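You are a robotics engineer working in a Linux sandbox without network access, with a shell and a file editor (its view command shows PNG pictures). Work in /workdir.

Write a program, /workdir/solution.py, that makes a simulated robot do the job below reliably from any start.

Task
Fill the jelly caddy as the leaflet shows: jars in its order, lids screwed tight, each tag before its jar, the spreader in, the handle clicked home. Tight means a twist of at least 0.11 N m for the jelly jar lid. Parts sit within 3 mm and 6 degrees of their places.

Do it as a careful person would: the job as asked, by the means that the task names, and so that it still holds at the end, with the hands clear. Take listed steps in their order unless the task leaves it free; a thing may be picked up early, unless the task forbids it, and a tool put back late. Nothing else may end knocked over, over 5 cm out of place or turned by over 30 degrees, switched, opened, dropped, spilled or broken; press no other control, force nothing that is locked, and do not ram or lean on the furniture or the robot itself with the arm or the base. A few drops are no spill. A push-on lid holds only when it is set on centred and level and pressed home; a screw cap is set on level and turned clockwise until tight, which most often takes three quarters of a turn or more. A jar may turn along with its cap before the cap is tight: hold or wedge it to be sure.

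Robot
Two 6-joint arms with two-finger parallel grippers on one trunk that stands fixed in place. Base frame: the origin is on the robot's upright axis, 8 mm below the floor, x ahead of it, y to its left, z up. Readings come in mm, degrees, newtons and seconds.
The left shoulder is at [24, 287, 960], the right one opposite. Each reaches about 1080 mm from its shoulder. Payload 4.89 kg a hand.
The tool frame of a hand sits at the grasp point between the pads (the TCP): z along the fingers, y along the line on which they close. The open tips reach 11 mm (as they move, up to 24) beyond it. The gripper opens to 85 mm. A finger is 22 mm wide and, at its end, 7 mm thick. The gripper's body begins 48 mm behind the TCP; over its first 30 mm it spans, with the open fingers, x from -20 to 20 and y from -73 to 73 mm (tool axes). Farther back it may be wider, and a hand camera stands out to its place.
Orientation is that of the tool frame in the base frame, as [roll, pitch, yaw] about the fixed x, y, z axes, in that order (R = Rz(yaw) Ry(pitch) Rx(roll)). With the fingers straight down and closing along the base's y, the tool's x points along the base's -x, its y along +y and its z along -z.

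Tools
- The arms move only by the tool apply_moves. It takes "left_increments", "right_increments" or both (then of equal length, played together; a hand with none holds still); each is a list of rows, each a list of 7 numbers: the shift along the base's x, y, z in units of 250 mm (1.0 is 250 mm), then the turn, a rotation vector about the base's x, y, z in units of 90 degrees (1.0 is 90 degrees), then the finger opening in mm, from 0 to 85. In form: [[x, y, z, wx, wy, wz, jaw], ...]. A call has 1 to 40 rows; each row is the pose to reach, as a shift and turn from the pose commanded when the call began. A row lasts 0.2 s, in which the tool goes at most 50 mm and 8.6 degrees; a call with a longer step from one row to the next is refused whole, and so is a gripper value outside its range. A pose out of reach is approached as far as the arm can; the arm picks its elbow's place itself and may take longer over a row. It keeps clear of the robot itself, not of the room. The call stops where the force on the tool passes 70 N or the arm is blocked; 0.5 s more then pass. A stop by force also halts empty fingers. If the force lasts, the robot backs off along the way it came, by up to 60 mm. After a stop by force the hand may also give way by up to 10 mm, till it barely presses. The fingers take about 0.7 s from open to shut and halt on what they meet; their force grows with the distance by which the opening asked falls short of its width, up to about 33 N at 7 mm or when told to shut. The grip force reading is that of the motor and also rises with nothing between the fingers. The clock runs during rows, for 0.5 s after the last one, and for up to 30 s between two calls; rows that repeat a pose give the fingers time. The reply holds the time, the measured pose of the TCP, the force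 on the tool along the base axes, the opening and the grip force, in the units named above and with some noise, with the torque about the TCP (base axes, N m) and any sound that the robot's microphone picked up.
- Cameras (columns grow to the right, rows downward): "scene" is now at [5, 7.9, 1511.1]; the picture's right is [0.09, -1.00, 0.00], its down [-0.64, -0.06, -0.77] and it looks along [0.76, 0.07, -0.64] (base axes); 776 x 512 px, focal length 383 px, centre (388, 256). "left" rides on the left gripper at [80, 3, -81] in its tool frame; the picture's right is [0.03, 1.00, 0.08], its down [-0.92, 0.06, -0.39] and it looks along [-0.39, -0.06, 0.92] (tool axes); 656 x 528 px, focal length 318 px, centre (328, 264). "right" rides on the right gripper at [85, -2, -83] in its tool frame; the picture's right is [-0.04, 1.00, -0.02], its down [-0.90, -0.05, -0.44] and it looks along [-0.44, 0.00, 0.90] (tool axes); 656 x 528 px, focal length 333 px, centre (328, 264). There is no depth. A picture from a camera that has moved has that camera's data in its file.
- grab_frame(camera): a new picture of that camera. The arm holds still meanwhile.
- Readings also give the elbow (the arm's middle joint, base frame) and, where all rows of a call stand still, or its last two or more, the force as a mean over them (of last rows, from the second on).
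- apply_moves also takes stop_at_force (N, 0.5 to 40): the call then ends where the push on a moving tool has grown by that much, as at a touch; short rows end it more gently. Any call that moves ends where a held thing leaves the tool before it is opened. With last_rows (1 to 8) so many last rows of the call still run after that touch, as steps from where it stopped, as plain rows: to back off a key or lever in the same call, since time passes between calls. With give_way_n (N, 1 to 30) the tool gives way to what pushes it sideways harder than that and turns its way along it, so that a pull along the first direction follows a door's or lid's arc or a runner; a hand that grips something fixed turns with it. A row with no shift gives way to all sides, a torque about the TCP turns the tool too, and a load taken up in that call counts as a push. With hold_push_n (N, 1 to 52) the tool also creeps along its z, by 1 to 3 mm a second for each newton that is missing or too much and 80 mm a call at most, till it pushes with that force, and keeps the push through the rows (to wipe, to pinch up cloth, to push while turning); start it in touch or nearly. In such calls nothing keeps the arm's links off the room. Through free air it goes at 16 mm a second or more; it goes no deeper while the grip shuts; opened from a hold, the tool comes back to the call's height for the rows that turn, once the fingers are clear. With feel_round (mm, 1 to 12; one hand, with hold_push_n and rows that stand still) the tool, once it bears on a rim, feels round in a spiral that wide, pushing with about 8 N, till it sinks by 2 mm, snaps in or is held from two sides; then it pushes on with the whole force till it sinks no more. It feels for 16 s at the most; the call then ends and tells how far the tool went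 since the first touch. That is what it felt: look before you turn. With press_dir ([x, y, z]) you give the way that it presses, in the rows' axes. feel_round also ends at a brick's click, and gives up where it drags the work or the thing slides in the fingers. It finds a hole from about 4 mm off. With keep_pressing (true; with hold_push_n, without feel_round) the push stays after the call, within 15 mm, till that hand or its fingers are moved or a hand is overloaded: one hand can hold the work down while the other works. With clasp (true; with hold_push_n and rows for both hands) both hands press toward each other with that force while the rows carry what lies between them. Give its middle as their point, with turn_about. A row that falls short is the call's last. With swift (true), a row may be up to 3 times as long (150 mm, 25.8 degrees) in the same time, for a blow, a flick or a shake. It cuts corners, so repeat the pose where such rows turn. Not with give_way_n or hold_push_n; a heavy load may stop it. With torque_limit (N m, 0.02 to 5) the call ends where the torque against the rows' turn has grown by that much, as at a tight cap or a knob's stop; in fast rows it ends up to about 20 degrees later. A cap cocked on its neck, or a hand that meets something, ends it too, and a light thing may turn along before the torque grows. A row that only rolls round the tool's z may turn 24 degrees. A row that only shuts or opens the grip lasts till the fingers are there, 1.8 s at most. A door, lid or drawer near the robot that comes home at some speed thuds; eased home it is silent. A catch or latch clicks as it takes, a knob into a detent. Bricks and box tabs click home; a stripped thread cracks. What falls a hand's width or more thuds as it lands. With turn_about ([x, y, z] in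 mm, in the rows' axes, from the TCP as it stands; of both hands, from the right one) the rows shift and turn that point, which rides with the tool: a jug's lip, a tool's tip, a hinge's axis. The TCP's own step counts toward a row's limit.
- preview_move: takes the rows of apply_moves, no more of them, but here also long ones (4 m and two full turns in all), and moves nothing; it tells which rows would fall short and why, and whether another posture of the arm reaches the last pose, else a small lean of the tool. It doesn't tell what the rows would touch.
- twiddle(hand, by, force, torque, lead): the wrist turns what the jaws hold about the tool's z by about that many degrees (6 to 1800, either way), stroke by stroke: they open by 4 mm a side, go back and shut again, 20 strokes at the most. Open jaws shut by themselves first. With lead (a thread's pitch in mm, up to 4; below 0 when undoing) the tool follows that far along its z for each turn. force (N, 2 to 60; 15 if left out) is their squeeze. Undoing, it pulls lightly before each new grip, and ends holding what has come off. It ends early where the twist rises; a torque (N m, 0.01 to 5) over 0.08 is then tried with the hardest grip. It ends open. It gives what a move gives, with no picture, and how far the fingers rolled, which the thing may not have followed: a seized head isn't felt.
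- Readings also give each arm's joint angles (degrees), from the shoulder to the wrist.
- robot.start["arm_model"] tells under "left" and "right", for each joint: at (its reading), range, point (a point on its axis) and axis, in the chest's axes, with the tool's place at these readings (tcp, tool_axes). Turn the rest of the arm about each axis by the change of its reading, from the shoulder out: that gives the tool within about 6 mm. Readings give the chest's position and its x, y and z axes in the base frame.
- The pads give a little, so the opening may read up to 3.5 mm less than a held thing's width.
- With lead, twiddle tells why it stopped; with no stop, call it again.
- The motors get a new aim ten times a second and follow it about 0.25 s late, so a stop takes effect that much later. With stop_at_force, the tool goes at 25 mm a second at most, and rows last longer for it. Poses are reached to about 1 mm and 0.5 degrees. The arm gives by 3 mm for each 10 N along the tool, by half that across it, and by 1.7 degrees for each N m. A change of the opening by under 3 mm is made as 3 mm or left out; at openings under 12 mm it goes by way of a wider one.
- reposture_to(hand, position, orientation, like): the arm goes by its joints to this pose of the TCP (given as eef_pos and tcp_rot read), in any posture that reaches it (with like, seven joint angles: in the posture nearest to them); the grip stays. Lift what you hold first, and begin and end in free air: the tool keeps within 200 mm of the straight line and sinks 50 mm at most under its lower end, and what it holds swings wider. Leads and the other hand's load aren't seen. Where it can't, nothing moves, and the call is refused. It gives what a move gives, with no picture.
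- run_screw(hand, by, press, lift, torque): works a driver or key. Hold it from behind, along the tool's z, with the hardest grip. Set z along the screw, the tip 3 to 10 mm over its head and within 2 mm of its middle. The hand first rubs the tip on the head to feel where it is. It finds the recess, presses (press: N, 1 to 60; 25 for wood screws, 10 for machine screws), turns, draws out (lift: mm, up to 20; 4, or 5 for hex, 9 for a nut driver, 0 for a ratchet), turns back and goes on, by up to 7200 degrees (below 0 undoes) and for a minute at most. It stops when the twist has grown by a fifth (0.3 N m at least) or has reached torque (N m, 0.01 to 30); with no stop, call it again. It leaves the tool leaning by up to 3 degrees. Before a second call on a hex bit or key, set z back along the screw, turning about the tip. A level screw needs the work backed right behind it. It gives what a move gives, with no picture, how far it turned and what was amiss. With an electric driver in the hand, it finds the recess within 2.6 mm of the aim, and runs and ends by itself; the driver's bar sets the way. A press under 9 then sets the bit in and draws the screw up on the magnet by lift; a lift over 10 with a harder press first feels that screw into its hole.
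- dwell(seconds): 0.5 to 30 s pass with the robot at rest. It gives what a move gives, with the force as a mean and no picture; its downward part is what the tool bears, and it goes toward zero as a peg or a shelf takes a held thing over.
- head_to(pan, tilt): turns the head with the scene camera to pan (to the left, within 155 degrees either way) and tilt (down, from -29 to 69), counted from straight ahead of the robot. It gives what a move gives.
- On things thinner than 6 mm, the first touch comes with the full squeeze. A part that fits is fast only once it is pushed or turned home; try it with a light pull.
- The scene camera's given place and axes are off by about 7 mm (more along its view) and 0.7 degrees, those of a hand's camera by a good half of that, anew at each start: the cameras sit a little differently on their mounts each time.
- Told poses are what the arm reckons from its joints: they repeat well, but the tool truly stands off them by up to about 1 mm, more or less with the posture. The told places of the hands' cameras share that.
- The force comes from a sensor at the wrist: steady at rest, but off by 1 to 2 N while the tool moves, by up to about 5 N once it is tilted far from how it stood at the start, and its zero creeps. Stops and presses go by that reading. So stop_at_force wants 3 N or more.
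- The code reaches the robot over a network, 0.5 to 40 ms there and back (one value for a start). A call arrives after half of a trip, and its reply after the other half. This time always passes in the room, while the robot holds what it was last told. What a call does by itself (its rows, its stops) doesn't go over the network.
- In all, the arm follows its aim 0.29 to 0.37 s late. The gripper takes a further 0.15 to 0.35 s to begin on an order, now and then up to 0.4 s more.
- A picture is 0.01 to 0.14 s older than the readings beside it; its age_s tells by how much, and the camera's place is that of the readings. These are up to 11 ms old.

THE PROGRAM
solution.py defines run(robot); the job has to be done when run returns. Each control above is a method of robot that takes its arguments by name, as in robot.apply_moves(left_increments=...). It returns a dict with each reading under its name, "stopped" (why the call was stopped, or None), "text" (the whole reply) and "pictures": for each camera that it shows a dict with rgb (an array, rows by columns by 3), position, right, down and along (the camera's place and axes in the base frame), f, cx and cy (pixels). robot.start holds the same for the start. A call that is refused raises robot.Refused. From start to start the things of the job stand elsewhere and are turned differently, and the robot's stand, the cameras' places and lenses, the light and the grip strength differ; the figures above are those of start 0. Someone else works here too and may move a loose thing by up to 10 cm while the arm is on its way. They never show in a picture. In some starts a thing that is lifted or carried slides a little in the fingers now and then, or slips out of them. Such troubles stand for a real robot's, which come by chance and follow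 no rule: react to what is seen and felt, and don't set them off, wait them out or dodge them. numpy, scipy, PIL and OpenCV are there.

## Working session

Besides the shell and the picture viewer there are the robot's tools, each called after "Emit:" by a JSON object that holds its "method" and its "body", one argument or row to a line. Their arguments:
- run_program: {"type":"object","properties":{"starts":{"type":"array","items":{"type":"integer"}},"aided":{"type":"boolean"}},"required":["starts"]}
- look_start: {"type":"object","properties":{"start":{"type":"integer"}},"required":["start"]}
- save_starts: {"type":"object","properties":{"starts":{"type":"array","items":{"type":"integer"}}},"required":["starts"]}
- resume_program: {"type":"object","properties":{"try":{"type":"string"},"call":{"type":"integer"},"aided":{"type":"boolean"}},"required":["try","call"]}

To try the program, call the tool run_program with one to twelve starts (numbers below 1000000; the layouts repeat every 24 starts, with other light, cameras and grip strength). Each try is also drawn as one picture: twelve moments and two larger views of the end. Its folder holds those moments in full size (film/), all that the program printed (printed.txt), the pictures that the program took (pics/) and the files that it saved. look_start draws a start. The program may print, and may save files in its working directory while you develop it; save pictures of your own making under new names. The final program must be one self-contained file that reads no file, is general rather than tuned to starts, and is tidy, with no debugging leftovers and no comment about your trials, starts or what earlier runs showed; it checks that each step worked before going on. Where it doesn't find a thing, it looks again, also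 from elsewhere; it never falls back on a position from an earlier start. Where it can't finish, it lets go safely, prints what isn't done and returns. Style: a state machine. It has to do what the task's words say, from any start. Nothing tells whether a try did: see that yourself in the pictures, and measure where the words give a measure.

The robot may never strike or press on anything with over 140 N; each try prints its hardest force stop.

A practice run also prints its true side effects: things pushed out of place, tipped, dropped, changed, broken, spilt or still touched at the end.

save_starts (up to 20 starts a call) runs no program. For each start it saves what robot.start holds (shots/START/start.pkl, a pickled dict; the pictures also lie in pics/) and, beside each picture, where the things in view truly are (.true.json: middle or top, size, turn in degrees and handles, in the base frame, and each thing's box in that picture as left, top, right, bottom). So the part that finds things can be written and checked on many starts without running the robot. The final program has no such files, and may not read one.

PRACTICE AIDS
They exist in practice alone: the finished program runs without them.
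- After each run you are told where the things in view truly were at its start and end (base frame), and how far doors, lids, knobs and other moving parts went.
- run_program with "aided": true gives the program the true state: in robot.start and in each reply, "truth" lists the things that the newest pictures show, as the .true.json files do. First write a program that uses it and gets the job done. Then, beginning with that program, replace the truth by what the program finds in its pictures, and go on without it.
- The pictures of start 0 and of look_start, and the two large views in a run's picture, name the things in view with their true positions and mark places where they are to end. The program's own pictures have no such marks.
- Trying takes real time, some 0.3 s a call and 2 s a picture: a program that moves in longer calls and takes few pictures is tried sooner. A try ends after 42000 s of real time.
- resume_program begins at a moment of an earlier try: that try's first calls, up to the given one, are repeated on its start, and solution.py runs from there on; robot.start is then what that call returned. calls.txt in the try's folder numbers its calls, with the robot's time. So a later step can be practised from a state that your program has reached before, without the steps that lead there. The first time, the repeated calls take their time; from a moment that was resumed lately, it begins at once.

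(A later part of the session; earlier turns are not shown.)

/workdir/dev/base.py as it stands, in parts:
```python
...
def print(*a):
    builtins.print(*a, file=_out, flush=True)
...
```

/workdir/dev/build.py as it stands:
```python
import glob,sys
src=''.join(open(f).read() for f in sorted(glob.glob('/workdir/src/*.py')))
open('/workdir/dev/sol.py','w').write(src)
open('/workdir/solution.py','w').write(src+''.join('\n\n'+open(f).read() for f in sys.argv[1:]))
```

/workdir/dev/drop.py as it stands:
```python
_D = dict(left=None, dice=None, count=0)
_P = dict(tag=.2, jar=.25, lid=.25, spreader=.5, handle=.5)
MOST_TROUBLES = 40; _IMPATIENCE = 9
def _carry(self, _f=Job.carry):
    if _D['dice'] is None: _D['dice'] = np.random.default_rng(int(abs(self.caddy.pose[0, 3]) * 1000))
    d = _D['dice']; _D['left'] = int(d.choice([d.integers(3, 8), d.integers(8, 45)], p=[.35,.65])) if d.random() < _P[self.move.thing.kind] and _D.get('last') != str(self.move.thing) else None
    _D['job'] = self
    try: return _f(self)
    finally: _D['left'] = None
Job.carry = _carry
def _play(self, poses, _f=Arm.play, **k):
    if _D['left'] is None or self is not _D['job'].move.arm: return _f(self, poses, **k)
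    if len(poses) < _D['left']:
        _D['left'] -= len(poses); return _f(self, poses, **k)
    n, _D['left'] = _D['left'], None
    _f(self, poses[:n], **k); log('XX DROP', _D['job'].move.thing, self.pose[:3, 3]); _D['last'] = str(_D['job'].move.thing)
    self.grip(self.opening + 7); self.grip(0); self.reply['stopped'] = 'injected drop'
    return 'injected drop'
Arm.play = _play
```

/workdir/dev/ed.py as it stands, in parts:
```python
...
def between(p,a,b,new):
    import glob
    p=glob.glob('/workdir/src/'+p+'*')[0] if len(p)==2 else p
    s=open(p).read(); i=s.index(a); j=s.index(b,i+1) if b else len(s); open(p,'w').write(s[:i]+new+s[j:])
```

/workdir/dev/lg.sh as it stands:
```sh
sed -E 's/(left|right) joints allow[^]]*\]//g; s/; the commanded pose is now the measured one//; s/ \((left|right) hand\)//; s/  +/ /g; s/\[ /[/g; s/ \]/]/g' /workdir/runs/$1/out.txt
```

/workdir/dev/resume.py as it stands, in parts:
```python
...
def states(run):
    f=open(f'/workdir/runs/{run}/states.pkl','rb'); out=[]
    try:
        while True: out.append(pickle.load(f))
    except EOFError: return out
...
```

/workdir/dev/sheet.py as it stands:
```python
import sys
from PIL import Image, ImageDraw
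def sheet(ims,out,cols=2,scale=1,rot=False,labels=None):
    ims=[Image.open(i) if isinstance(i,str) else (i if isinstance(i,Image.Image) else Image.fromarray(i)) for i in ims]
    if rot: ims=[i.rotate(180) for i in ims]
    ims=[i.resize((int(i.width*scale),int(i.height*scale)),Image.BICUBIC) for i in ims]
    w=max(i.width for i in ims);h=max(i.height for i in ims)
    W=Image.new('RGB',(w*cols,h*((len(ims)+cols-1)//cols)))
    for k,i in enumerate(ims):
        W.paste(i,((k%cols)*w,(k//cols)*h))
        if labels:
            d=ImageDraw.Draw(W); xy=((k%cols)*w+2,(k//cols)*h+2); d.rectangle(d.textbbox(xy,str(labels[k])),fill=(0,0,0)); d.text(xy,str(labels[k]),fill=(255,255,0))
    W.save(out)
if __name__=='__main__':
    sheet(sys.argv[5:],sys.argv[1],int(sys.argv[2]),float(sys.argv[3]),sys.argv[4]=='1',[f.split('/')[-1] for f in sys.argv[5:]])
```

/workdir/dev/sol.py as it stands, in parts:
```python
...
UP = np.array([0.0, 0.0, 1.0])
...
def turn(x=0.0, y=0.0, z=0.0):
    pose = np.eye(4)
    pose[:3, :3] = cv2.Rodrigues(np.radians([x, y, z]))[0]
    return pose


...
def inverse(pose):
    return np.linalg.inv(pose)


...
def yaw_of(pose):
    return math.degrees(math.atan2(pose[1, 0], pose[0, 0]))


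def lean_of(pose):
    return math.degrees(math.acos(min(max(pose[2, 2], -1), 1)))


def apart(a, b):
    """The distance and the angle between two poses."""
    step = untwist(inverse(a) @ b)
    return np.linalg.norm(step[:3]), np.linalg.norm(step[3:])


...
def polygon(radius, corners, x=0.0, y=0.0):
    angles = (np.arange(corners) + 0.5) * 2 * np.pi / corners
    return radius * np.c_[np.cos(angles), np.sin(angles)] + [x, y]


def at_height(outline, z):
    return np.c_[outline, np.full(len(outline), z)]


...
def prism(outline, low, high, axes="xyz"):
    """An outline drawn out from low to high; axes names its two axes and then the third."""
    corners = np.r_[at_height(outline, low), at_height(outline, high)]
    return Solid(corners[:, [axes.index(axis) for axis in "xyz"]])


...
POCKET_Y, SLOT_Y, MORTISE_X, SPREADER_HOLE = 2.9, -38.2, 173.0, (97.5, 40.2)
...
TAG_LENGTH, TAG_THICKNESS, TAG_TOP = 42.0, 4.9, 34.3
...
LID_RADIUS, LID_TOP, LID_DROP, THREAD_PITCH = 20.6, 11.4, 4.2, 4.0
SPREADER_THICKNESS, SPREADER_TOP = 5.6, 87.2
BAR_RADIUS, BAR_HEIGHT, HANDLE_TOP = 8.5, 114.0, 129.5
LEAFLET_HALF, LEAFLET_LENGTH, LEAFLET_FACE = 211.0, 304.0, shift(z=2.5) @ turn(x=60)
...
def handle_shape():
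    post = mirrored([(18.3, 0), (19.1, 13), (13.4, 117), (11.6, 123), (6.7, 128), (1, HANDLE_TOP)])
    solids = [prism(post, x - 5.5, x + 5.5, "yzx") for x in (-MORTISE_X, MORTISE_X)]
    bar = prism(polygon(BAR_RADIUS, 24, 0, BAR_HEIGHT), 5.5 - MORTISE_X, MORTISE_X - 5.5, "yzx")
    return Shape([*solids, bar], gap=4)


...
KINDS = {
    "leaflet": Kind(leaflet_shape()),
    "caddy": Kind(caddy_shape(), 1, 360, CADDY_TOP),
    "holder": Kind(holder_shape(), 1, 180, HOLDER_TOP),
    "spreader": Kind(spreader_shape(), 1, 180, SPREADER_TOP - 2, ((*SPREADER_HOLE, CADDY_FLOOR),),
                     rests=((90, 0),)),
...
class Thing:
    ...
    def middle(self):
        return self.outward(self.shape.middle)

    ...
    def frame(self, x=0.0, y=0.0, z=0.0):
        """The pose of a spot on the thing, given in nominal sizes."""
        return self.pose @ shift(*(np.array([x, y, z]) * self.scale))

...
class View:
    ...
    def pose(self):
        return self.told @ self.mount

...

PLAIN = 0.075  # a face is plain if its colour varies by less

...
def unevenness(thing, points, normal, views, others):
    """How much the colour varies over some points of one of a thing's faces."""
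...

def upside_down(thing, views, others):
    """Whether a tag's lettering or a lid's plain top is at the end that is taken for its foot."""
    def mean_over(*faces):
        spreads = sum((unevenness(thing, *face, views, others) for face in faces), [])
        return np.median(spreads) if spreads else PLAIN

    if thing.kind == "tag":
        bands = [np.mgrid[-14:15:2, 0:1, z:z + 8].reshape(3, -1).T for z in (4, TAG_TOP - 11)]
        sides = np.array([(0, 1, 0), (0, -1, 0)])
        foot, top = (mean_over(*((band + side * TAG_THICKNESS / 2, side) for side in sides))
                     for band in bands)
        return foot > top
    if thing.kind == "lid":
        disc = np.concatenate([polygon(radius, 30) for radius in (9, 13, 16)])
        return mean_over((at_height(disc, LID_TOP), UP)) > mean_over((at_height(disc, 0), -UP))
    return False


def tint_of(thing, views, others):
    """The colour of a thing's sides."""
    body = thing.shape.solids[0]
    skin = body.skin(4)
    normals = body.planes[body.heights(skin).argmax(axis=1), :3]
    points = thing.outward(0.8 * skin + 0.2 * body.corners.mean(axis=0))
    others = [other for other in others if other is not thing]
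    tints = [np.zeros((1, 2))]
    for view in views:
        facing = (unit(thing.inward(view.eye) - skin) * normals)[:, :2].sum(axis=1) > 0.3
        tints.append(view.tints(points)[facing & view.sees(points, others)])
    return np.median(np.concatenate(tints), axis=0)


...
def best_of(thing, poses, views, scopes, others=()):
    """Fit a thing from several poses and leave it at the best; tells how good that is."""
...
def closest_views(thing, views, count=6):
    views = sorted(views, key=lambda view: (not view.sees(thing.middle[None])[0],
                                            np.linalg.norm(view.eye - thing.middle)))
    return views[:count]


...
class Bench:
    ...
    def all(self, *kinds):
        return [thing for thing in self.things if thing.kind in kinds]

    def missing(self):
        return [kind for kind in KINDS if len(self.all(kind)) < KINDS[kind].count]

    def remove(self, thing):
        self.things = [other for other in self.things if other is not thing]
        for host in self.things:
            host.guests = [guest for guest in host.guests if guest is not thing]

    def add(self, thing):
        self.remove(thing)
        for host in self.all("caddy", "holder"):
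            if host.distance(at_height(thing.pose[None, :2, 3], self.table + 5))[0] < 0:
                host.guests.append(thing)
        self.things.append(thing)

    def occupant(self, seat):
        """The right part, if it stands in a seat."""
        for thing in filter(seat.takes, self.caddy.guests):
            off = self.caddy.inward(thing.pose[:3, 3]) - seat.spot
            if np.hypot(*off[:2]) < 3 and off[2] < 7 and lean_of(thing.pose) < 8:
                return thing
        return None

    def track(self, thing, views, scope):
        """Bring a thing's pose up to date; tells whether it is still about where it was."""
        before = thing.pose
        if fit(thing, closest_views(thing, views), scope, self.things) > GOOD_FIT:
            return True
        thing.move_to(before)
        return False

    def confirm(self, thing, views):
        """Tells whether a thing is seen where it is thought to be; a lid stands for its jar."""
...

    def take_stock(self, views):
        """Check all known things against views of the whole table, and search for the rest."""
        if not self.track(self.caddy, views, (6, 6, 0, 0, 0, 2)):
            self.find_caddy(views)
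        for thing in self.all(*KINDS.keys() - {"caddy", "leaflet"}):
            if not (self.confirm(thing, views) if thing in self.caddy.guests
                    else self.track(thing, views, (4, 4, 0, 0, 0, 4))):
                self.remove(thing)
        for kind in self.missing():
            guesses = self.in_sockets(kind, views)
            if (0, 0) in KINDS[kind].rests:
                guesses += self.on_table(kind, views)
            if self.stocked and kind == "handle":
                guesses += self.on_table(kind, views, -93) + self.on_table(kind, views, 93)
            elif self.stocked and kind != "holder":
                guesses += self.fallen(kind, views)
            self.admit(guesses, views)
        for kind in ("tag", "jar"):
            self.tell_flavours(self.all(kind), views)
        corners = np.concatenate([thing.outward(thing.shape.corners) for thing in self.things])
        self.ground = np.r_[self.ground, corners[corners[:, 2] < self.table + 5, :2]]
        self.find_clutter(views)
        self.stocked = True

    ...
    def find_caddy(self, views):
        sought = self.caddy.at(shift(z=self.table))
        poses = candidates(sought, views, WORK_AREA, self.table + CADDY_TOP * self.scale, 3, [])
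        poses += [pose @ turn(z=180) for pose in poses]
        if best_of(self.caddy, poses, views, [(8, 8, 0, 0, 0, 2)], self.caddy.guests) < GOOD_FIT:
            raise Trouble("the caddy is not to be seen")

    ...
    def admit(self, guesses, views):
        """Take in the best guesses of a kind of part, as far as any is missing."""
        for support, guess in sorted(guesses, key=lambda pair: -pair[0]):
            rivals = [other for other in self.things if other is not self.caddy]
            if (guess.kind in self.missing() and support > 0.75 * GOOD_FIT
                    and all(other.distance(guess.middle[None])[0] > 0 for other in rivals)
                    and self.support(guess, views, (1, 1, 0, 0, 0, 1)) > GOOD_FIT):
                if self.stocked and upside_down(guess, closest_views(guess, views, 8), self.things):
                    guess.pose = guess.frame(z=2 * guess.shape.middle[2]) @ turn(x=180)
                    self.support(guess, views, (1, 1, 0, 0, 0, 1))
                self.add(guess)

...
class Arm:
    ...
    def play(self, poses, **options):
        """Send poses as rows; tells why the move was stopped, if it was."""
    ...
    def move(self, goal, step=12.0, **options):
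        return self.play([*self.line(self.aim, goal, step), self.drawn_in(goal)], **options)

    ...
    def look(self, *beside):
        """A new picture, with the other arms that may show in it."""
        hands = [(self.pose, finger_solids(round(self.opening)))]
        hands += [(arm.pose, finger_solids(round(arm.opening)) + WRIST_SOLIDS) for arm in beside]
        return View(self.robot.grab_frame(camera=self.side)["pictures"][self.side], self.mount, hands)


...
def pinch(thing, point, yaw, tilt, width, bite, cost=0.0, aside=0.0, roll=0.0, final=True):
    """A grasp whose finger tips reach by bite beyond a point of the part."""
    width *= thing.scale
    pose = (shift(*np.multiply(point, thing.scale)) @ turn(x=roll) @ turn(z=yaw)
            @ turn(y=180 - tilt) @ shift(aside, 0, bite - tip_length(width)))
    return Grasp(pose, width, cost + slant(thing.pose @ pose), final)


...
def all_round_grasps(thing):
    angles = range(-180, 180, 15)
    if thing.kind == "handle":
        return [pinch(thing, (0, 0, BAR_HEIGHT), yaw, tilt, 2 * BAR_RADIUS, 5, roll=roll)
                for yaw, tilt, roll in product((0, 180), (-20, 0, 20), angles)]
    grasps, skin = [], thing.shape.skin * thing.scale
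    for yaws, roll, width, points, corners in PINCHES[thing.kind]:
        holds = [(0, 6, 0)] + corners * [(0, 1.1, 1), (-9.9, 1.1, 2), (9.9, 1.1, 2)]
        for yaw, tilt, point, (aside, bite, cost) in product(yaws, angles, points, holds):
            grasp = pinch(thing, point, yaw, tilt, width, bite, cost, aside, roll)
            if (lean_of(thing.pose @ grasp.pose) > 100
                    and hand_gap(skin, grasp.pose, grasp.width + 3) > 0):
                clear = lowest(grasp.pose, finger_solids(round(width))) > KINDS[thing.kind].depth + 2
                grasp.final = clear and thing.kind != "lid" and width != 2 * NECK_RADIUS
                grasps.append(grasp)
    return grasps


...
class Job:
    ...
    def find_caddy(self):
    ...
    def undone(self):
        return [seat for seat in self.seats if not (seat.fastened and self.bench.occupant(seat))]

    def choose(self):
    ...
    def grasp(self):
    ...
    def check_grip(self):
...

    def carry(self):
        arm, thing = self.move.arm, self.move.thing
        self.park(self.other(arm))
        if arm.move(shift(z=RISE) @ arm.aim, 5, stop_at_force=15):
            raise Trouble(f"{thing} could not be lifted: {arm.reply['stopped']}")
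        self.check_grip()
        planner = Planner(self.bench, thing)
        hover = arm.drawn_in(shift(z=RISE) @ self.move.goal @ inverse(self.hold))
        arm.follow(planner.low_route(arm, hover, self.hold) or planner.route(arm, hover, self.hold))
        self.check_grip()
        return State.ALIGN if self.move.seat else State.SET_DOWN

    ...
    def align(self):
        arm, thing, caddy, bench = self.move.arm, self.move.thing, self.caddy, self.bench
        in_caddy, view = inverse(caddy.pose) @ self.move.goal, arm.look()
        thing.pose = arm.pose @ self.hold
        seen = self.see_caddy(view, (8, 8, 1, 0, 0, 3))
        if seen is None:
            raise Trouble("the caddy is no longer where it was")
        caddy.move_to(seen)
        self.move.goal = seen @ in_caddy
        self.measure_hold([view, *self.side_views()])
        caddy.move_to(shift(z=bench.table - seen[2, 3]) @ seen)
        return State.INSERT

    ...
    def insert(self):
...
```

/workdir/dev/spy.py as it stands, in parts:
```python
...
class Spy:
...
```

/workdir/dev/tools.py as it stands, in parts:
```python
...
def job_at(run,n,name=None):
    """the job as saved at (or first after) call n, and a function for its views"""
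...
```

View /workdir/v/a.png

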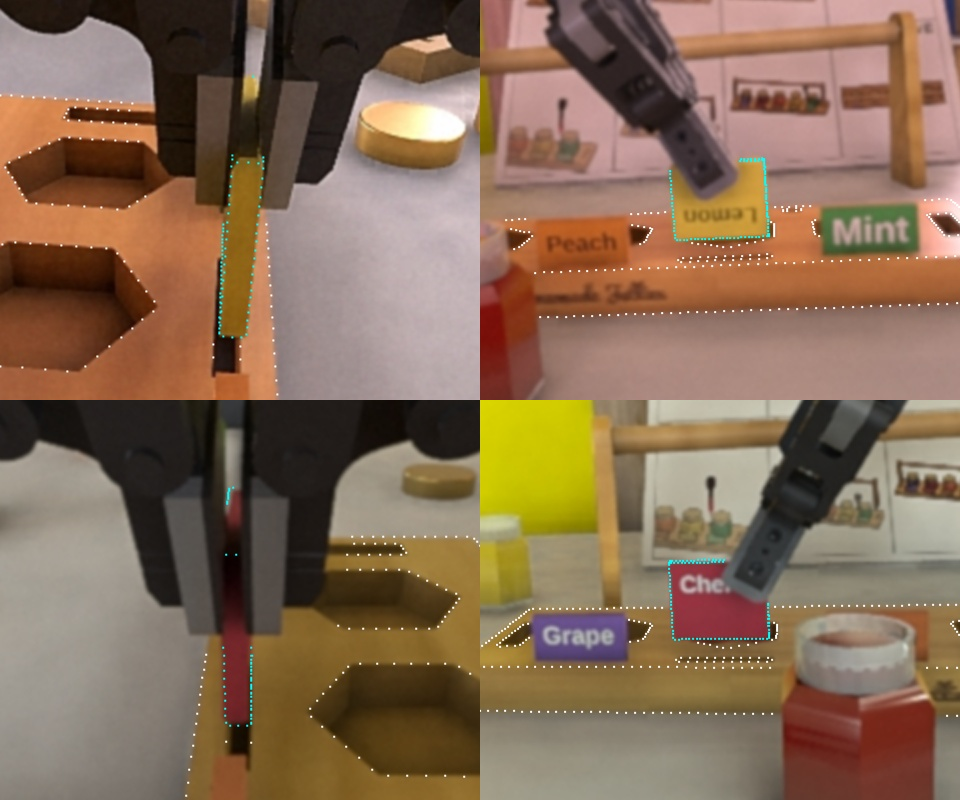

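```bash
cd /workdir && cat > /tmp/e.py <<'E'
import sys; sys.path.insert(0,'dev'); from ed import *
sub('70','''        in_caddy, view = inverse(caddy.pose) @ self.move.goal, arm.look()
''','''        heading, view = yaw_of(inverse(caddy.pose) @ self.move.goal), arm.look()
''')
sub('70','''        self.move.goal = seen @ in_caddy
''','''        self.move.goal = caddy.frame(*self.seat.spot) @ turn(z=heading)
''')
sub('70','''                break
        self.check_grip()
        if arm.pose[2, 3] - goal[2, 3] < 2.2:
''','''                break
        if self.offers % 2 and thing.kind != "lid" and arm.pose[2, 3] - goal[2, 3] > depth - 3:
            arm.play([arm.aim] * 3, hold_push_n=8, feel_round=2.5, press_dir=[0, 0, -1])
        self.check_grip()
        if arm.pose[2, 3] - goal[2, 3] < 2.2:
''')
between('40','def upside_down(','def tint_of','''def upside_down(thing, views, others):
    """Whether a tag's lettering or a lid's plain top is at the end that is taken for its foot."""
    def mean_over(*faces):
        spreads = sum((unevenness(thing, *face, views, others) for face in faces), [])
        return np.median(spreads[:8]) if spreads else PLAIN[thing.kind]

    if thing.kind == "tag":
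        bands = [np.mgrid[-14:15:2, 0:1, z:z + 8].reshape(3, -1).T for z in (4, TAG_TOP - 11)]
        sides = np.array([(0, 1, 0), (0, -1, 0)])
        foot, top = (mean_over(*((band + side * TAG_THICKNESS / 2, side) for side in sides))
                     for band in bands)
        return foot - top > 0.015 * thing.pose[2, 2]
    if thing.kind == "lid":
        disc = np.concatenate([polygon(radius, 30) for radius in (9, 13, 16)])
        return mean_over((at_height(disc, LID_TOP), UP)) > mean_over((at_height(disc, 0), -UP))
    return False


''')
sub('40','PLAIN = 0.075  #','PLAIN = {"tag": 0.04, "lid": 0.075}  #')
sub('45','closest_views(guess, views, 8), self.things):','closest_views(guess, views, 20), self.things):')
between('45','''        if not self.track(self.caddy, views, (6''','''        for kind in self.missing():''','''        for thing in self.all("caddy", "holder", "handle"):
            if thing not in self.caddy.guests:
                self.follow_lengthwise(thing, views)
        if not self.track(self.caddy, views, (6, 6, 0, 0, 0, 2)):
            self.find_caddy(views)
        for thing in self.all(*KINDS.keys() - {"caddy", "leaflet"}):
            if not (self.confirm(thing, views) if thing in self.caddy.guests
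                    else self.track(thing, views, (4, 4, 0, 0, 0, 4))):
                for lost in (thing, *thing.guests):
                    self.remove(lost)
''')
sub('45','''    def take_stock(''','''    def follow_lengthwise(self, thing, views):
        """Search along a long thing, most of whose edges still fit when it is pushed that way."""
        poses = [thing.frame(x=step) for step in range(-96, 97, 12)]
        best_of(thing, poses, closest_views(thing, views), [(7, 7, 0, 0, 0, 2)], self.things)

    def take_stock(''')
E
python3 /tmp/e.py; cat dev/resume.py; python3 dev/resume.py 015_start74 253 insert "j.offers=1; j.moves=MOST_MOVES"
```

```text
"""resume.py RUN CALL [state] [patch code]: build solution.py to go on from a saved state"""
import pickle,sys,base64,os
def states(run):
    f=open(f'/workdir/runs/{run}/states.pkl','rb'); out=[]
    try:
        while True: out.append(pickle.load(f))
    except EOFError: return out
if __name__=='__main__':
    run,n=sys.argv[1],int(sys.argv[2]); want=sys.argv[3] if len(sys.argv)>3 else None
    S=[s for s in states(run) if s[0]==n]; s=([s for s in S if s[1]==want] or S)[0]
    os.system('cd /workdir; python3 dev/build.py dev/spy.py dev/watch.py')
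    code=sys.argv[4] if len(sys.argv)>4 else 'pass'
    open('/workdir/solution.py','a').write(f'\n_RESUME={(n,want or s[1],base64.b64encode(s[2]))!r}\ndef _patch(j):\n'+''.join('    '+l+'\n' for l in code.split('\n')))
    print('resume at',n,want or s[1])
resume at 253 insert
```

Emit:
{"method": "resume_program", "body": {
  "try": "015_start74",
  "call": 253,
  "aided": true
}}

```text
start 74: the program ran to its end; ended at 746 s after 9 calls; force stops 0; side effects: none; picture: runs/016_start74/film.png
truly, at the start (base frame, mm): jelly caddy middle [805.0, 126.0, 731.0], turned -81.0 degrees; grape jelly jar middle [563.0, 358.0, 752.0], turned -164.0 degrees; grape tag middle [704.0, -267.0, 744.0], turned 141.0 degrees; cherry jelly jar middle [677.0, 123.0, 752.0], turned 98.0 degrees; cherry tag middle [778.0, -270.0, 744.0], turned 141.0 degrees; peach jelly jar middle [587.0, 550.0, 752.0], turned 161.0 degrees; peach tag middle [796.0, -342.0, 744.0], turned 141.0 degrees; lemon jelly jar middle [906.0, 394.0, 752.0], turned 122.0 degrees; lemon tag middle [750.0, -304.0, 744.0], turned 141.0 degrees; mint jelly jar middle [678.0, 426.0, 752.0], turned -31.0 degrees; mint tag middle [732.0, -233.0, 744.0], turned 141.0 degrees; wooden spreader middle [824.0, -308.0, 772.0], turned 141.0 degrees; jelly jar lid middle [1006.0, -219.0, 726.0], turned 117.0 degrees; jelly jar lid middle [729.0, -109.0, 726.0], turned 113.0 degrees; jelly jar lid middle [677.0, -143.0, 726.0], turned 126.0 degrees; jelly jar lid middle [595.0, 255.0, 726.0], turned 74.0 degrees
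truly, at the end (base frame, mm): jelly caddy middle [802.0, 124.0, 731.0], turned -81.0 degrees; grape jelly jar middle [563.0, 358.0, 752.0], turned -164.0 degrees; grape tag middle [743.0, 250.0, 746.0], turned 99.0 degrees; cherry jelly jar middle [677.0, 123.0, 752.0], turned 98.0 degrees; cherry tag middle [753.0, 184.0, 746.0], turned -81.0 degrees; peach jelly jar middle [587.0, 550.0, 752.0], turned 161.0 degrees; peach tag middle [763.0, 117.0, 746.0], turned -81.0 degrees; lemon jelly jar middle [906.0, 394.0, 752.0], turned 122.0 degrees; lemon tag middle [774.0, 52.0, 746.0], turned 99.0 degrees; mint jelly jar middle [678.0, 426.0, 752.0], turned -31.0 degrees; mint tag middle [784.0, -14.0, 746.0], turned -81.0 degrees; wooden spreader middle [824.0, -307.0, 772.0], turned 140.0 degrees; jelly jar lid middle [1006.0, -219.0, 726.0], turned 117.0 degrees; jelly jar lid middle [729.0, -109.0, 726.0], turned 113.0 degrees; jelly jar lid middle [677.0, -143.0, 726.0], turned 126.0 degrees; jelly jar lid middle [595.0, 255.0, 726.0], turned 74.0 degrees
Not done: the grape jar, the cherry jar, the peach jar, the lemon jar, the mint jar, the grape lid, the cherry lid, the peach lid, the lemon lid, the mint lid, the spreader, the handle
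```

```bash
cd /workdir && bash dev/lg.sh 016_start74 | cut -c1-300 | head -14; python3 dev/resume.py 013_start50 259 insert "j.offers=1; j.moves=MOST_MOVES"
```

```text
 INSERT @253 t=724
 254 l [774.6 62.4 794.] r70 w4.8 F [-0.6 0.7 0.] T [-0.08 -0.04 -0.02] 
 255 l [774.4 62.4 790.8] r70 w4.8 F [-0.4 0.4 0.3] T [-0.01 -0.02 -0.04] 
 256 l [775.5 63.4 788.7] r70 w4.8 F [-0.4 0.5 -0.1] T [-0.05 -0.03 -0.04] 
 257 l [775.4 63.6 786.2] r70 w4.8 F [-0.6 0.3 1.2] T [-0.04 -0.08 0.] stopped in row 8: the force on the tool changed by as much as was asked; the commanded pose now lies on the row's line, as far along as the tool got
 258 l [772. 62. 772.1] r70 w4.8 F [-1.1 0.8 0.6] T [-0.11 -0.14 0.03] the left tool went since the first touch: [-3.4, -1.5, -14.0] stopped in row 3: it sank and bears again, or is held from two sides
 LET_GO @258 t=737
 259 l [771.9 62. 772.1] r70 w12.9 F [-1.4 0.8 -0.2] T [-0.12 -0.17 0.05] 
 260 l [767.5 94.5 828.1] r73 w12.9 F [-0.8 0.3 0.6] T [-0.01 -0.07 -0.02] 
 fit the lemon tag n=1 0.68 [0.68 2.86 -0.41 0.19 0.05 -0.23]
 => in the lemon tag offers 1 turned 0
 CHOOSE @261 t=740
 FINISH @261 t=740
 262 l [429.6 700. 1080.6] r54 w12.9 F [1.3 -0.4 0.3] T [0.05 0.17 0.] 
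resume at 259 insert
```

Emit:
{"method": "resume_program", "body": {
  "try": "013_start50",
  "call": 259,
  "aided": true
}}

```text
start 50: the program ran to its end; ended at 777 s after 9 calls; force stops 0; side effects: none; picture: runs/017_start50/film.png
truly, at the start (base frame, mm): jelly caddy middle [805.0, 126.0, 731.0], turned -81.0 degrees; grape jelly jar middle [563.0, 358.0, 752.0], turned -164.0 degrees; grape tag middle [704.0, -267.0, 744.0], turned 141.0 degrees; cherry jelly jar middle [677.0, 123.0, 752.0], turned 98.0 degrees; cherry tag middle [778.0, -270.0, 744.0], turned 141.0 degrees; peach jelly jar middle [587.0, 550.0, 752.0], turned 161.0 degrees; peach tag middle [796.0, -342.0, 744.0], turned 141.0 degrees; lemon jelly jar middle [906.0, 394.0, 752.0], turned 122.0 degrees; lemon tag middle [750.0, -304.0, 744.0], turned 141.0 degrees; mint jelly jar middle [678.0, 426.0, 752.0], turned -31.0 degrees; mint tag middle [732.0, -233.0, 744.0], turned 141.0 degrees; wooden spreader middle [824.0, -308.0, 772.0], turned 141.0 degrees; jelly jar lid middle [1006.0, -219.0, 726.0], turned 117.0 degrees; jelly jar lid middle [729.0, -109.0, 726.0], turned 113.0 degrees; jelly jar lid middle [677.0, -143.0, 726.0], turned 126.0 degrees; jelly jar lid middle [595.0, 255.0, 726.0], turned 74.0 degrees
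truly, at the end (base frame, mm): jelly caddy middle [804.0, 126.0, 731.0], turned -81.0 degrees; grape jelly jar middle [563.0, 358.0, 752.0], turned -164.0 degrees; grape tag middle [745.0, 252.0, 746.0], turned 99.0 degrees; cherry jelly jar middle [677.0, 123.0, 752.0], turned 98.0 degrees; cherry tag middle [755.0, 186.0, 746.0], turned 99.0 degrees; peach jelly jar middle [587.0, 550.0, 752.0], turned 161.0 degrees; peach tag middle [765.0, 119.0, 746.0], turned 99.0 degrees; lemon jelly jar middle [906.0, 394.0, 752.0], turned 122.0 degrees; lemon tag middle [776.0, 54.0, 746.0], turned -81.0 degrees; mint jelly jar middle [678.0, 426.0, 752.0], turned -31.0 degrees; mint tag middle [787.0, -13.0, 746.0], turned -81.0 degrees; wooden spreader middle [824.0, -308.0, 772.0], turned 141.0 degrees; jelly jar lid middle [1006.0, -219.0, 726.0], turned 117.0 degrees; jelly jar lid middle [729.0, -109.0, 726.0], turned 113.0 degrees; jelly jar lid middle [677.0, -143.0, 726.0], turned 126.0 degrees; jelly jar lid middle [595.0, 255.0, 726.0], turned 74.0 degrees
Not done: the grape jar, the cherry jar, the peach jar, the lemon jar, the mint jar, the grape lid, the cherry lid, the peach lid, the lemon lid, the mint lid, the spreader, the handle
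```

```bash
cd /workdir && bash dev/lg.sh 017_start50 | cut -c1-300 | head -34
```

```text
 INSERT @259 t=739
 260 r [758.7 163.6 794.1] r-72 w4.8 F [-1.8 -0.5 0.2] T [0.09 -0.21 -0.12] 
 261 r [758.9 163.6 790.] r-72 w4.8 F [-2.1 -0.1 0.6] T [0. -0.25 -0.15] 
 262 r [758.8 164.6 788.] r-72 w4.8 F [-1.8 -0.2 0.9] T [-0.01 -0.2 -0.12] 
 263 r [759. 164.6 786.5] r-72 w4.8 F [-1.6 0. 1.4] T [-0.03 -0.22 -0.14] stopped in row 7: the force on the tool changed by as much as was asked; the commanded pose now lies on the row's line, as far along as the tool got
 264 r [758.6 162.7 772.4] r-73 w4.8 F [-1.5 -0.5 1.7] T [0.05 -0.25 -0.14] the right tool went since the first touch: [-0.6, -1.8, -13.5] stopped in row 3: it sank and bears again, or is held from two sides
 LET_GO @264 t=766
 265 r [758.5 162.7 772.4] r-73 w12.8 F [-2. -0.5 0.8] T [0.05 -0.26 -0.15] 
 266 r [764.1 130.7 828.5] r-76 w12.8 F [-1.6 0.1 0.2] T [0.01 -0.18 -0.12] 
 fit the cherry tag n=1 0.80 [0.33 -0.8 -0.16 -0.18 0.05 0.4]
 => in the cherry tag offers 1 turned 0
 CHOOSE @267 t=770
 FINISH @267 t=770
 268 r [430. -700.1 1080.] r-54 w12.8 F [-0.7 0.6 0.9] T [-0.07 -0.09 -0.01] 
END 268 troubles 1 cpu 2
```

```bash
cd /workdir && cat > /tmp/e.py <<'E'
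import sys; sys.path.insert(0,'dev'); from ed import *
sub('60','''        return [pinch(thing, (0, 0, BAR_HEIGHT), yaw, tilt, 2 * BAR_RADIUS, 5, roll=roll)
                for yaw, tilt, roll in product((0, 180), (-20, 0, 20), angles)]
''','''        return ([pinch(thing, (0, 0, BAR_HEIGHT), yaw, tilt, 2 * BAR_RADIUS, 5, roll=roll)
                 for yaw, tilt, roll in product((0, 180), (-20, 0, 20), angles)]
                + [pinch(thing, (x, 0, 80), yaw, tilt, POST_THICKNESS, 4, 8, final=False)
                   for x, yaw, tilt in product((-MORTISE_X, MORTISE_X), (90, 270), angles)])
''')
sub('20','BAR_RADIUS, BAR_HEIGHT, HANDLE_TOP = 8.5, 114.0, 129.5','POST_THICKNESS, BAR_RADIUS, BAR_HEIGHT, HANDLE_TOP = 11.0, 8.5, 114.0, 129.5')
sub('20','''    solids = [prism(post, x - 5.5, x + 5.5, "yzx") for x in (-MORTISE_X, MORTISE_X)]
    bar = prism(polygon(BAR_RADIUS, 24, 0, BAR_HEIGHT), 5.5 - MORTISE_X, MORTISE_X - 5.5, "yzx")
''','''    inner = MORTISE_X - POST_THICKNESS / 2
    solids = [prism(post, side * inner, side * (inner + POST_THICKNESS), "yzx") for side in (-1, 1)]
    bar = prism(polygon(BAR_RADIUS, 24, 0, BAR_HEIGHT), -inner, inner, "yzx")
''')
E
python3 /tmp/e.py; python3 dev/build.py; bash dev/lg.sh 015_start72 | grep -E "CHOOSE @[89]"; cd dev; cat > y.py <<'E'
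from tools import *
import time
J,views=job_at(sys.argv[1],int(sys.argv[2]),'choose'); J.doubt=None; B=J.bench
for _ in range(3):
    if not J.undone() or B.occupant(J.undone()[0]): break
    t0=time.time(); J.choose(); m=J.move; print(J.n,m.thing,m.arm.side,round(m.cost),round(m.grasp.width),180-lean_of(m.thing.pose@m.grasp.pose),180-lean_of(m.goal@m.grasp.pose),m.goal[:3,3],lean_of(m.goal),time.time()-t0); m.thing.pose=m.goal; B.add(m.thing)
E
OMP_NUM_THREADS=1 python3 y.py 015_start72 820
```

```text
 CHOOSE @802 t=2037
 CHOOSE @875 t=2196
 CHOOSE @908 t=2272
 CHOOSE @941 t=2333
 CHOOSE @974 t=2393
875 the handle left 18 11 12.000005449078515 12.000000000000028 [854.25 118.11 753.5 ] 93.0 3.114978313446045
875 the handle left 7 17 18.0 74.99991484766907 [822.43   6.57 741.96] 0.0001798019731555024 0.2603754997253418
```

```bash
cd /workdir && python3 dev/resume.py 015_start72 875 choose "j.troubles=2"
```

```text
resume at 875 choose
```

Emit:
{"method": "resume_program", "body": {
  "try": "015_start72",
  "call": 875,
  "aided": true
}}

```text
start 72: the program ran to its end; ended at 2471 s after 110 calls; force stops 0; side effects: none; picture: runs/018_start72/film.png
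truly, at the start (base frame, mm): jelly caddy middle [821.0, 6.0, 744.0], turned -91.0 degrees; grape jelly jar middle [709.0, 123.0, 763.0], turned 5.0 degrees; grape tag middle [737.0, -280.0, 756.0], turned -79.0 degrees; cherry jelly jar middle [666.0, 62.0, 763.0], turned -179.0 degrees; cherry tag middle [685.0, -233.0, 756.0], turned -79.0 degrees; peach jelly jar middle [859.0, 255.0, 763.0], turned -69.0 degrees; peach tag middle [727.0, -225.0, 756.0], turned -79.0 degrees; lemon jelly jar middle [826.0, 487.0, 763.0], turned -63.0 degrees; lemon tag middle [696.0, -288.0, 756.0], turned 101.0 degrees; mint jelly jar middle [1008.0, 474.0, 763.0], turned 77.0 degrees; mint tag middle [707.0, -343.0, 756.0], turned -79.0 degrees; wooden spreader middle [748.0, -335.0, 782.0], turned 101.0 degrees; jelly jar lid middle [838.0, -236.0, 739.0], turned 167.0 degrees; jelly jar lid middle [679.0, -125.0, 739.0], turned -109.0 degrees; jelly jar lid middle [848.0, -429.0, 739.0], turned -15.0 degrees; jelly jar lid middle [746.0, 441.0, 739.0], turned 54.0 degrees
truly, at the end (base frame, mm): jelly caddy middle [822.0, 6.0, 744.0], turned -91.0 degrees; grape jelly jar middle [828.0, 134.0, 771.0], turned -34.0 degrees; grape tag middle [788.0, 135.0, 758.0], turned -91.0 degrees; cherry jelly jar middle [827.0, 70.0, 771.0], turned 86.0 degrees; cherry tag middle [786.0, 71.0, 758.0], turned -91.0 degrees; peach jelly jar middle [825.0, 6.0, 771.0], turned -154.0 degrees; peach tag middle [785.0, 7.0, 758.0], turned -91.0 degrees; lemon jelly jar middle [824.0, -58.0, 771.0], turned -34.0 degrees; lemon tag middle [783.0, -57.0, 758.0], turned 89.0 degrees; mint jelly jar middle [822.0, -122.0, 771.0], turned 86.0 degrees; mint tag middle [782.0, -120.0, 758.0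], turned -91.0 degrees; wooden spreader middle [859.0, -91.0, 784.0], turned -91.0 degrees; jelly jar lid middle [824.0, -58.0, 799.0], turned -135.0 degrees; jelly jar lid middle [822.0, -122.0, 799.0], turned -70.0 degrees; jelly jar lid middle [825.0, 6.0, 798.0], turned 105.0 degrees; jelly jar lid middle [828.0, 134.0, 798.0], turned 31.0 degrees
The caddy is filled.
```

```bash
cd /workdir && bash dev/lg.sh 018_start72 | grep -v " w85" | cut -c1-160 | head -60
```

```text
 CHOOSE @875 t=2196
== 875 the handle [977. 14. 750.] left tilt 105 w11 cost 17.7 -> stopover [854. 118. 754.] 2s
 OVERLOOK @875 t=2196
 876 r [429.5 -700. 1080.2] r-54 w84.7 F [0.2 0.2 0.2] T [0. 0.06 -0.01] 
 APPROACH @878 t=2210
 879 l [968.3 183.9 832.6] r-9 w23.6 F [0.6 0.4 0.9] T [-0.08 0.1 0.03] 
 fit the handle n=1 0.66 [-0.53 -0.01 -0.2 -0. -0.04 0.]
 GRASP @880 t=2213
 881 l [980.2 183.7 774.1] r-9 w23.6 F [0.5 0. 1.] T [0.01 0.1 0.06] 
 882 l [981.3 182.3 769.3] r-9 w23.6 F [0.4 0.1 0.9] T [-0.04 0.08 0.04] 
 883 l [982.2 182.4 769.3] r-9 w11.2 F [0.4 -0.1 1.1] T [0.01 0.13 0.09] 
 CARRY @883 t=2220
 884 l [981.8 182.9 796.9] r-9 w11.2 F [0.2 -0.8 -0.6] T [0.25 0.07 0.04] 
 885 l [683.5 193.1 797.1] r-103 w11.2 F [0.5 0.4 0.] T [-0.07 0.2 0.03] 
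 SET_DOWN @885 t=2228
 fit the handle n=1 0.76 [0.13 1.98 2.23 1.4 0.39 0.17]
 887 l [684.8 191.7 772.3] r-104 w11.2 F [-0.4 0.3 0.8] T [-0.09 0.06 0.] 
 888 l [685. 191.4 770.5] r-104 w11.2 F [-0.1 0.6 1.8] T [-0.17 0.09 0.05] stopped in row 6: the force on the tool changed by as much as was asked; the commande
 LET_GO @888 t=2232
 889 l [685. 191.4 770.5] r-104 w18.4 F [-0.1 0.6 1.6] T [-0.11 -0.03 0.04] 
 890 l [684. 176.3 834.1] r-105 w18.4 F [-0.4 0.8 0.9] T [-0.11 -0.08 0.] 
 fit the handle n=1 0.72 [-0.77 2.38 -2.2 0.14 0.41 -0.06]
 => in the handle offers 0 turned 0
 CHOOSE @891 t=2236
== 891 the handle [854. 182. 750.] left tilt 75 w17 cost 6.9 -> the handle [822. 7. 742.] 0s
 OVERLOOK @891 t=2236
 892 l [799.1 63.6 1043.] r-17 w18.4 F [0.3 0.2 0.4] T [-0.05 0.05 0.02] 
 APPROACH @893 t=2241
 894 l [854.3 256.4 827.5] r3 w29.6 F [0.5 -0.9 1.9] T [0.14 0.09 0.05] 
 fit the handle n=1 0.67 [-0.6 0.02 0.44 -0. 0.34 -0.02]
 GRASP @895 t=2244
 896 l [854.4 238.2 770.5] r2 w29.6 F [1. -0.3 1.9] T [0.06 0.14 0.01] 
 897 l [854.2 236.1 765.6] r1 w29.6 F [0.1 -0.5 1.5] T [0.07 0.04 0.06] 
 898 l [854.2 236.2 765.6] r1 w16.3 F [0.1 0.1 1.8] T [-0.02 0.13 -0.02] 
 CARRY @898 t=2251
 899 l [853.9 236. 794.3] r1 w16.3 F [0.2 -0.4 0.2] T [0.08 0.04 0.02] 
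 900 l [804.1 7.3 886.3] r83 w16.3 F [1.2 -0.4 -1.1] T [-0.12 0.08 0.19] 
 ALIGN @900 t=2262
 fit the caddy n=1 0.68 [-0. 0. -0.18 -0. 0. 0.05]
 902 r [761.1 -104.6 1048.9] r-49 w84.7 F [-1. -1.2 1.9] T [0.08 -0.06 -0.02] 
 fit the caddy n=1 0.87 [-0.13 -0.5 0.12 -0. -0. -0.05]
 fit the handle n=2 0.81 [0.07 0.67 0.19 0.47 0.03 0.]
 INSERT @904 t=2272
 905 l [804.1 6.1 880.1] r83 w16.3 F [1.2 -0.6 -1.1] T [-0.11 0.07 0.19] 
 906 l [804.3 7.3 875.6] r83 w16.3 F [1.4 -0.4 -1.3] T [-0.1 0.05 0.19] 
 907 l [803.3 6.6 874.3] r83 w16.3 F [1.5 -0.2 -1.3] T [-0.12 0.05 0.15] 
 908 l [803.5 5.8 868.2] r84 w16.3 F [2. -0.9 0.6] T [0.25 -0.12 0.16] stopped in row 10: the force on the tool changed by as much as was asked; the commanded p
 909 l [803.5 7. 882.] r83 w16.3 F [1.3 -0.6 -1.5] T [-0.12 0.03 0.19] 
 ALIGN @909 t=2280
 fit the caddy n=1 0.68 [-0. 0.04 -0.23 -0. 0. 0.02]
 911 r [760.7 -104.5 1048.3] r-49 w84.7 F [-0.8 -1. 1.2] T [0.1 -0.07 -0.01] 
 fit the caddy n=1 0.84 [-0.16 -0.14 -1.11 -0. -0. -0.11]
 fit the handle n=2 0.76 [0.47 -0.66 -0.08 -0.07 -0.22 0.37]
 INSERT @913 t=2290
 914 l [803.7 6.8 879.9] r83 w16.3 F [1.4 -0.7 -1.8] T [-0.11 -0.01 0.21] 
 915 l [803.7 6.5 875.4] r83 w16.3 F [1.3 -0.9 -1.2] T [-0.1 0.06 0.25] 
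 916 l [802.8 7.8 874.4] r83 w16.3 F [0.5 -1. -1.2] T [-0.09 0.04 0.26] 
 917 l [803.8 6.9 859.] r83 w16.3 F [1.1 -0.1 0.5] T [-0.09 0.03 0.17] stopped in row 21: the force on the tool changed by as much as was asked; the commanded p
 LET_GO @917 t=2299
 918 l [803.7 6.9 859.] r83 w25.6 F [0.7 -0.4 -0.5] T [-0.11 0.01 0.18] 
```

```bash
cd /workdir && python3 dev/build.py && cd dev && cat > t22.py <<'E'
"""replay whole surveys, compare with truth"""
from tools import *
import time
for a in sys.argv[1:]:
    run,n=a.split(':'); S=states(run); n=[s[0] for s in S if s[1]=='survey'][-1] if n=='e' else int(n)
    J,views=job_at(run,n,'survey'); end=[s[0] for s in S if s[0]>J.n][0]; V=views(J.n,end,['survey']); B=J.bench; B.stocked=len(B.ground)>0
    old={t:t.pose for t in B.things}; t0=time.time(); B.take_stock(V)
    print(a,J.n,'missing',B.missing(),[f'{t} moved {apart(old[t],t.pose)[0]:.1f}' for t in B.things if t in old and apart(old[t],t.pose)[0]>1.5 and t not in B.caddy.guests],[f'NEW {t} {t.middle.round()} l{lean_of(t.pose):.0f}' for t in B.things if t not in old],'undone',len(J.undone()),f'{time.time()-t0:.0f}s')
E
(OMP_NUM_THREADS=1 timeout 570 python3 -u t22.py 015_start75:160 015_start74:98 015_start79:271 015_start79:101 013_start58:79 013_start58:151 013_start50:152 > /tmp/a.txt 2>&1 & OMP_NUM_THREADS=1 timeout 570 python3 -u t22.py 014_start{29,30,33,49,51,55}:e 015_start{73,76,77,80}:e > /tmp/b.txt 2>&1; wait; cat /tmp/a.txt /tmp/b.txt)
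```

```text
015_start75:160 162 missing [] ['the holder moved 23.0', 'the spreader moved 22.2'] ['NEW the peach tag [ 684. -515.  743.] l1'] undone 13 79s
015_start74:98 101 missing [] [] ['NEW the lemon tag [ 750. -303.  745.] l1'] undone 16 67s
015_start79:271 271 missing [] ['the caddy moved 15.1'] ['NEW the mint jar [ 822. -263.  760.] l0'] undone 11 29s
015_start79:101 101 missing [] [] ['NEW the peach tag [ 695. -370.  723.] l90'] undone 16 31s
013_start58:79 79 missing [] [] ['NEW the lemon tag [674. -29. 738.] l89'] undone 17 27s
013_start58:151 151 missing [] [] ['NEW the mint tag [ 558. -217.  722.] l90'] undone 17 31s
013_start50:152 152 missing [] [] ['NEW the cherry tag [ 779. -205.  722.] l89'] undone 14 32s
014_start29:e 603 missing [] [] [] undone 0 20s
014_start30:e 600 missing [] [] [] undone 0 21s
014_start33:e 665 missing [] [] [] undone 0 20s
014_start49:e 556 missing [] [] [] undone 0 19s
014_start51:e 531 missing [] [] [] undone 0 18s
014_start55:e 617 missing [] [] [] undone 0 15s
015_start73:e 1171 missing [] [] [] undone 0 18s
015_start76:e 667 missing [] ['the caddy moved 1.5'] [] undone 0 13s
015_start77:e 741 missing [] [] [] undone 0 13s
015_start80:e 1042 missing [] [] [] undone 0 16s
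```

```bash
cd /workdir && sed -i 's/_P = dict(.*/_P = dict(tag=.2, jar=.2, lid=.35, spreader=.8, handle=.7)/; s/p=\[.35,.65\]/p=[.25,.75]/; s/d.integers(8, 45)/d.integers(8, 36)/' dev/drop.py && python3 dev/build.py dev/spy.py dev/watch.py dev/drop.py
```

```text
(no output)
```

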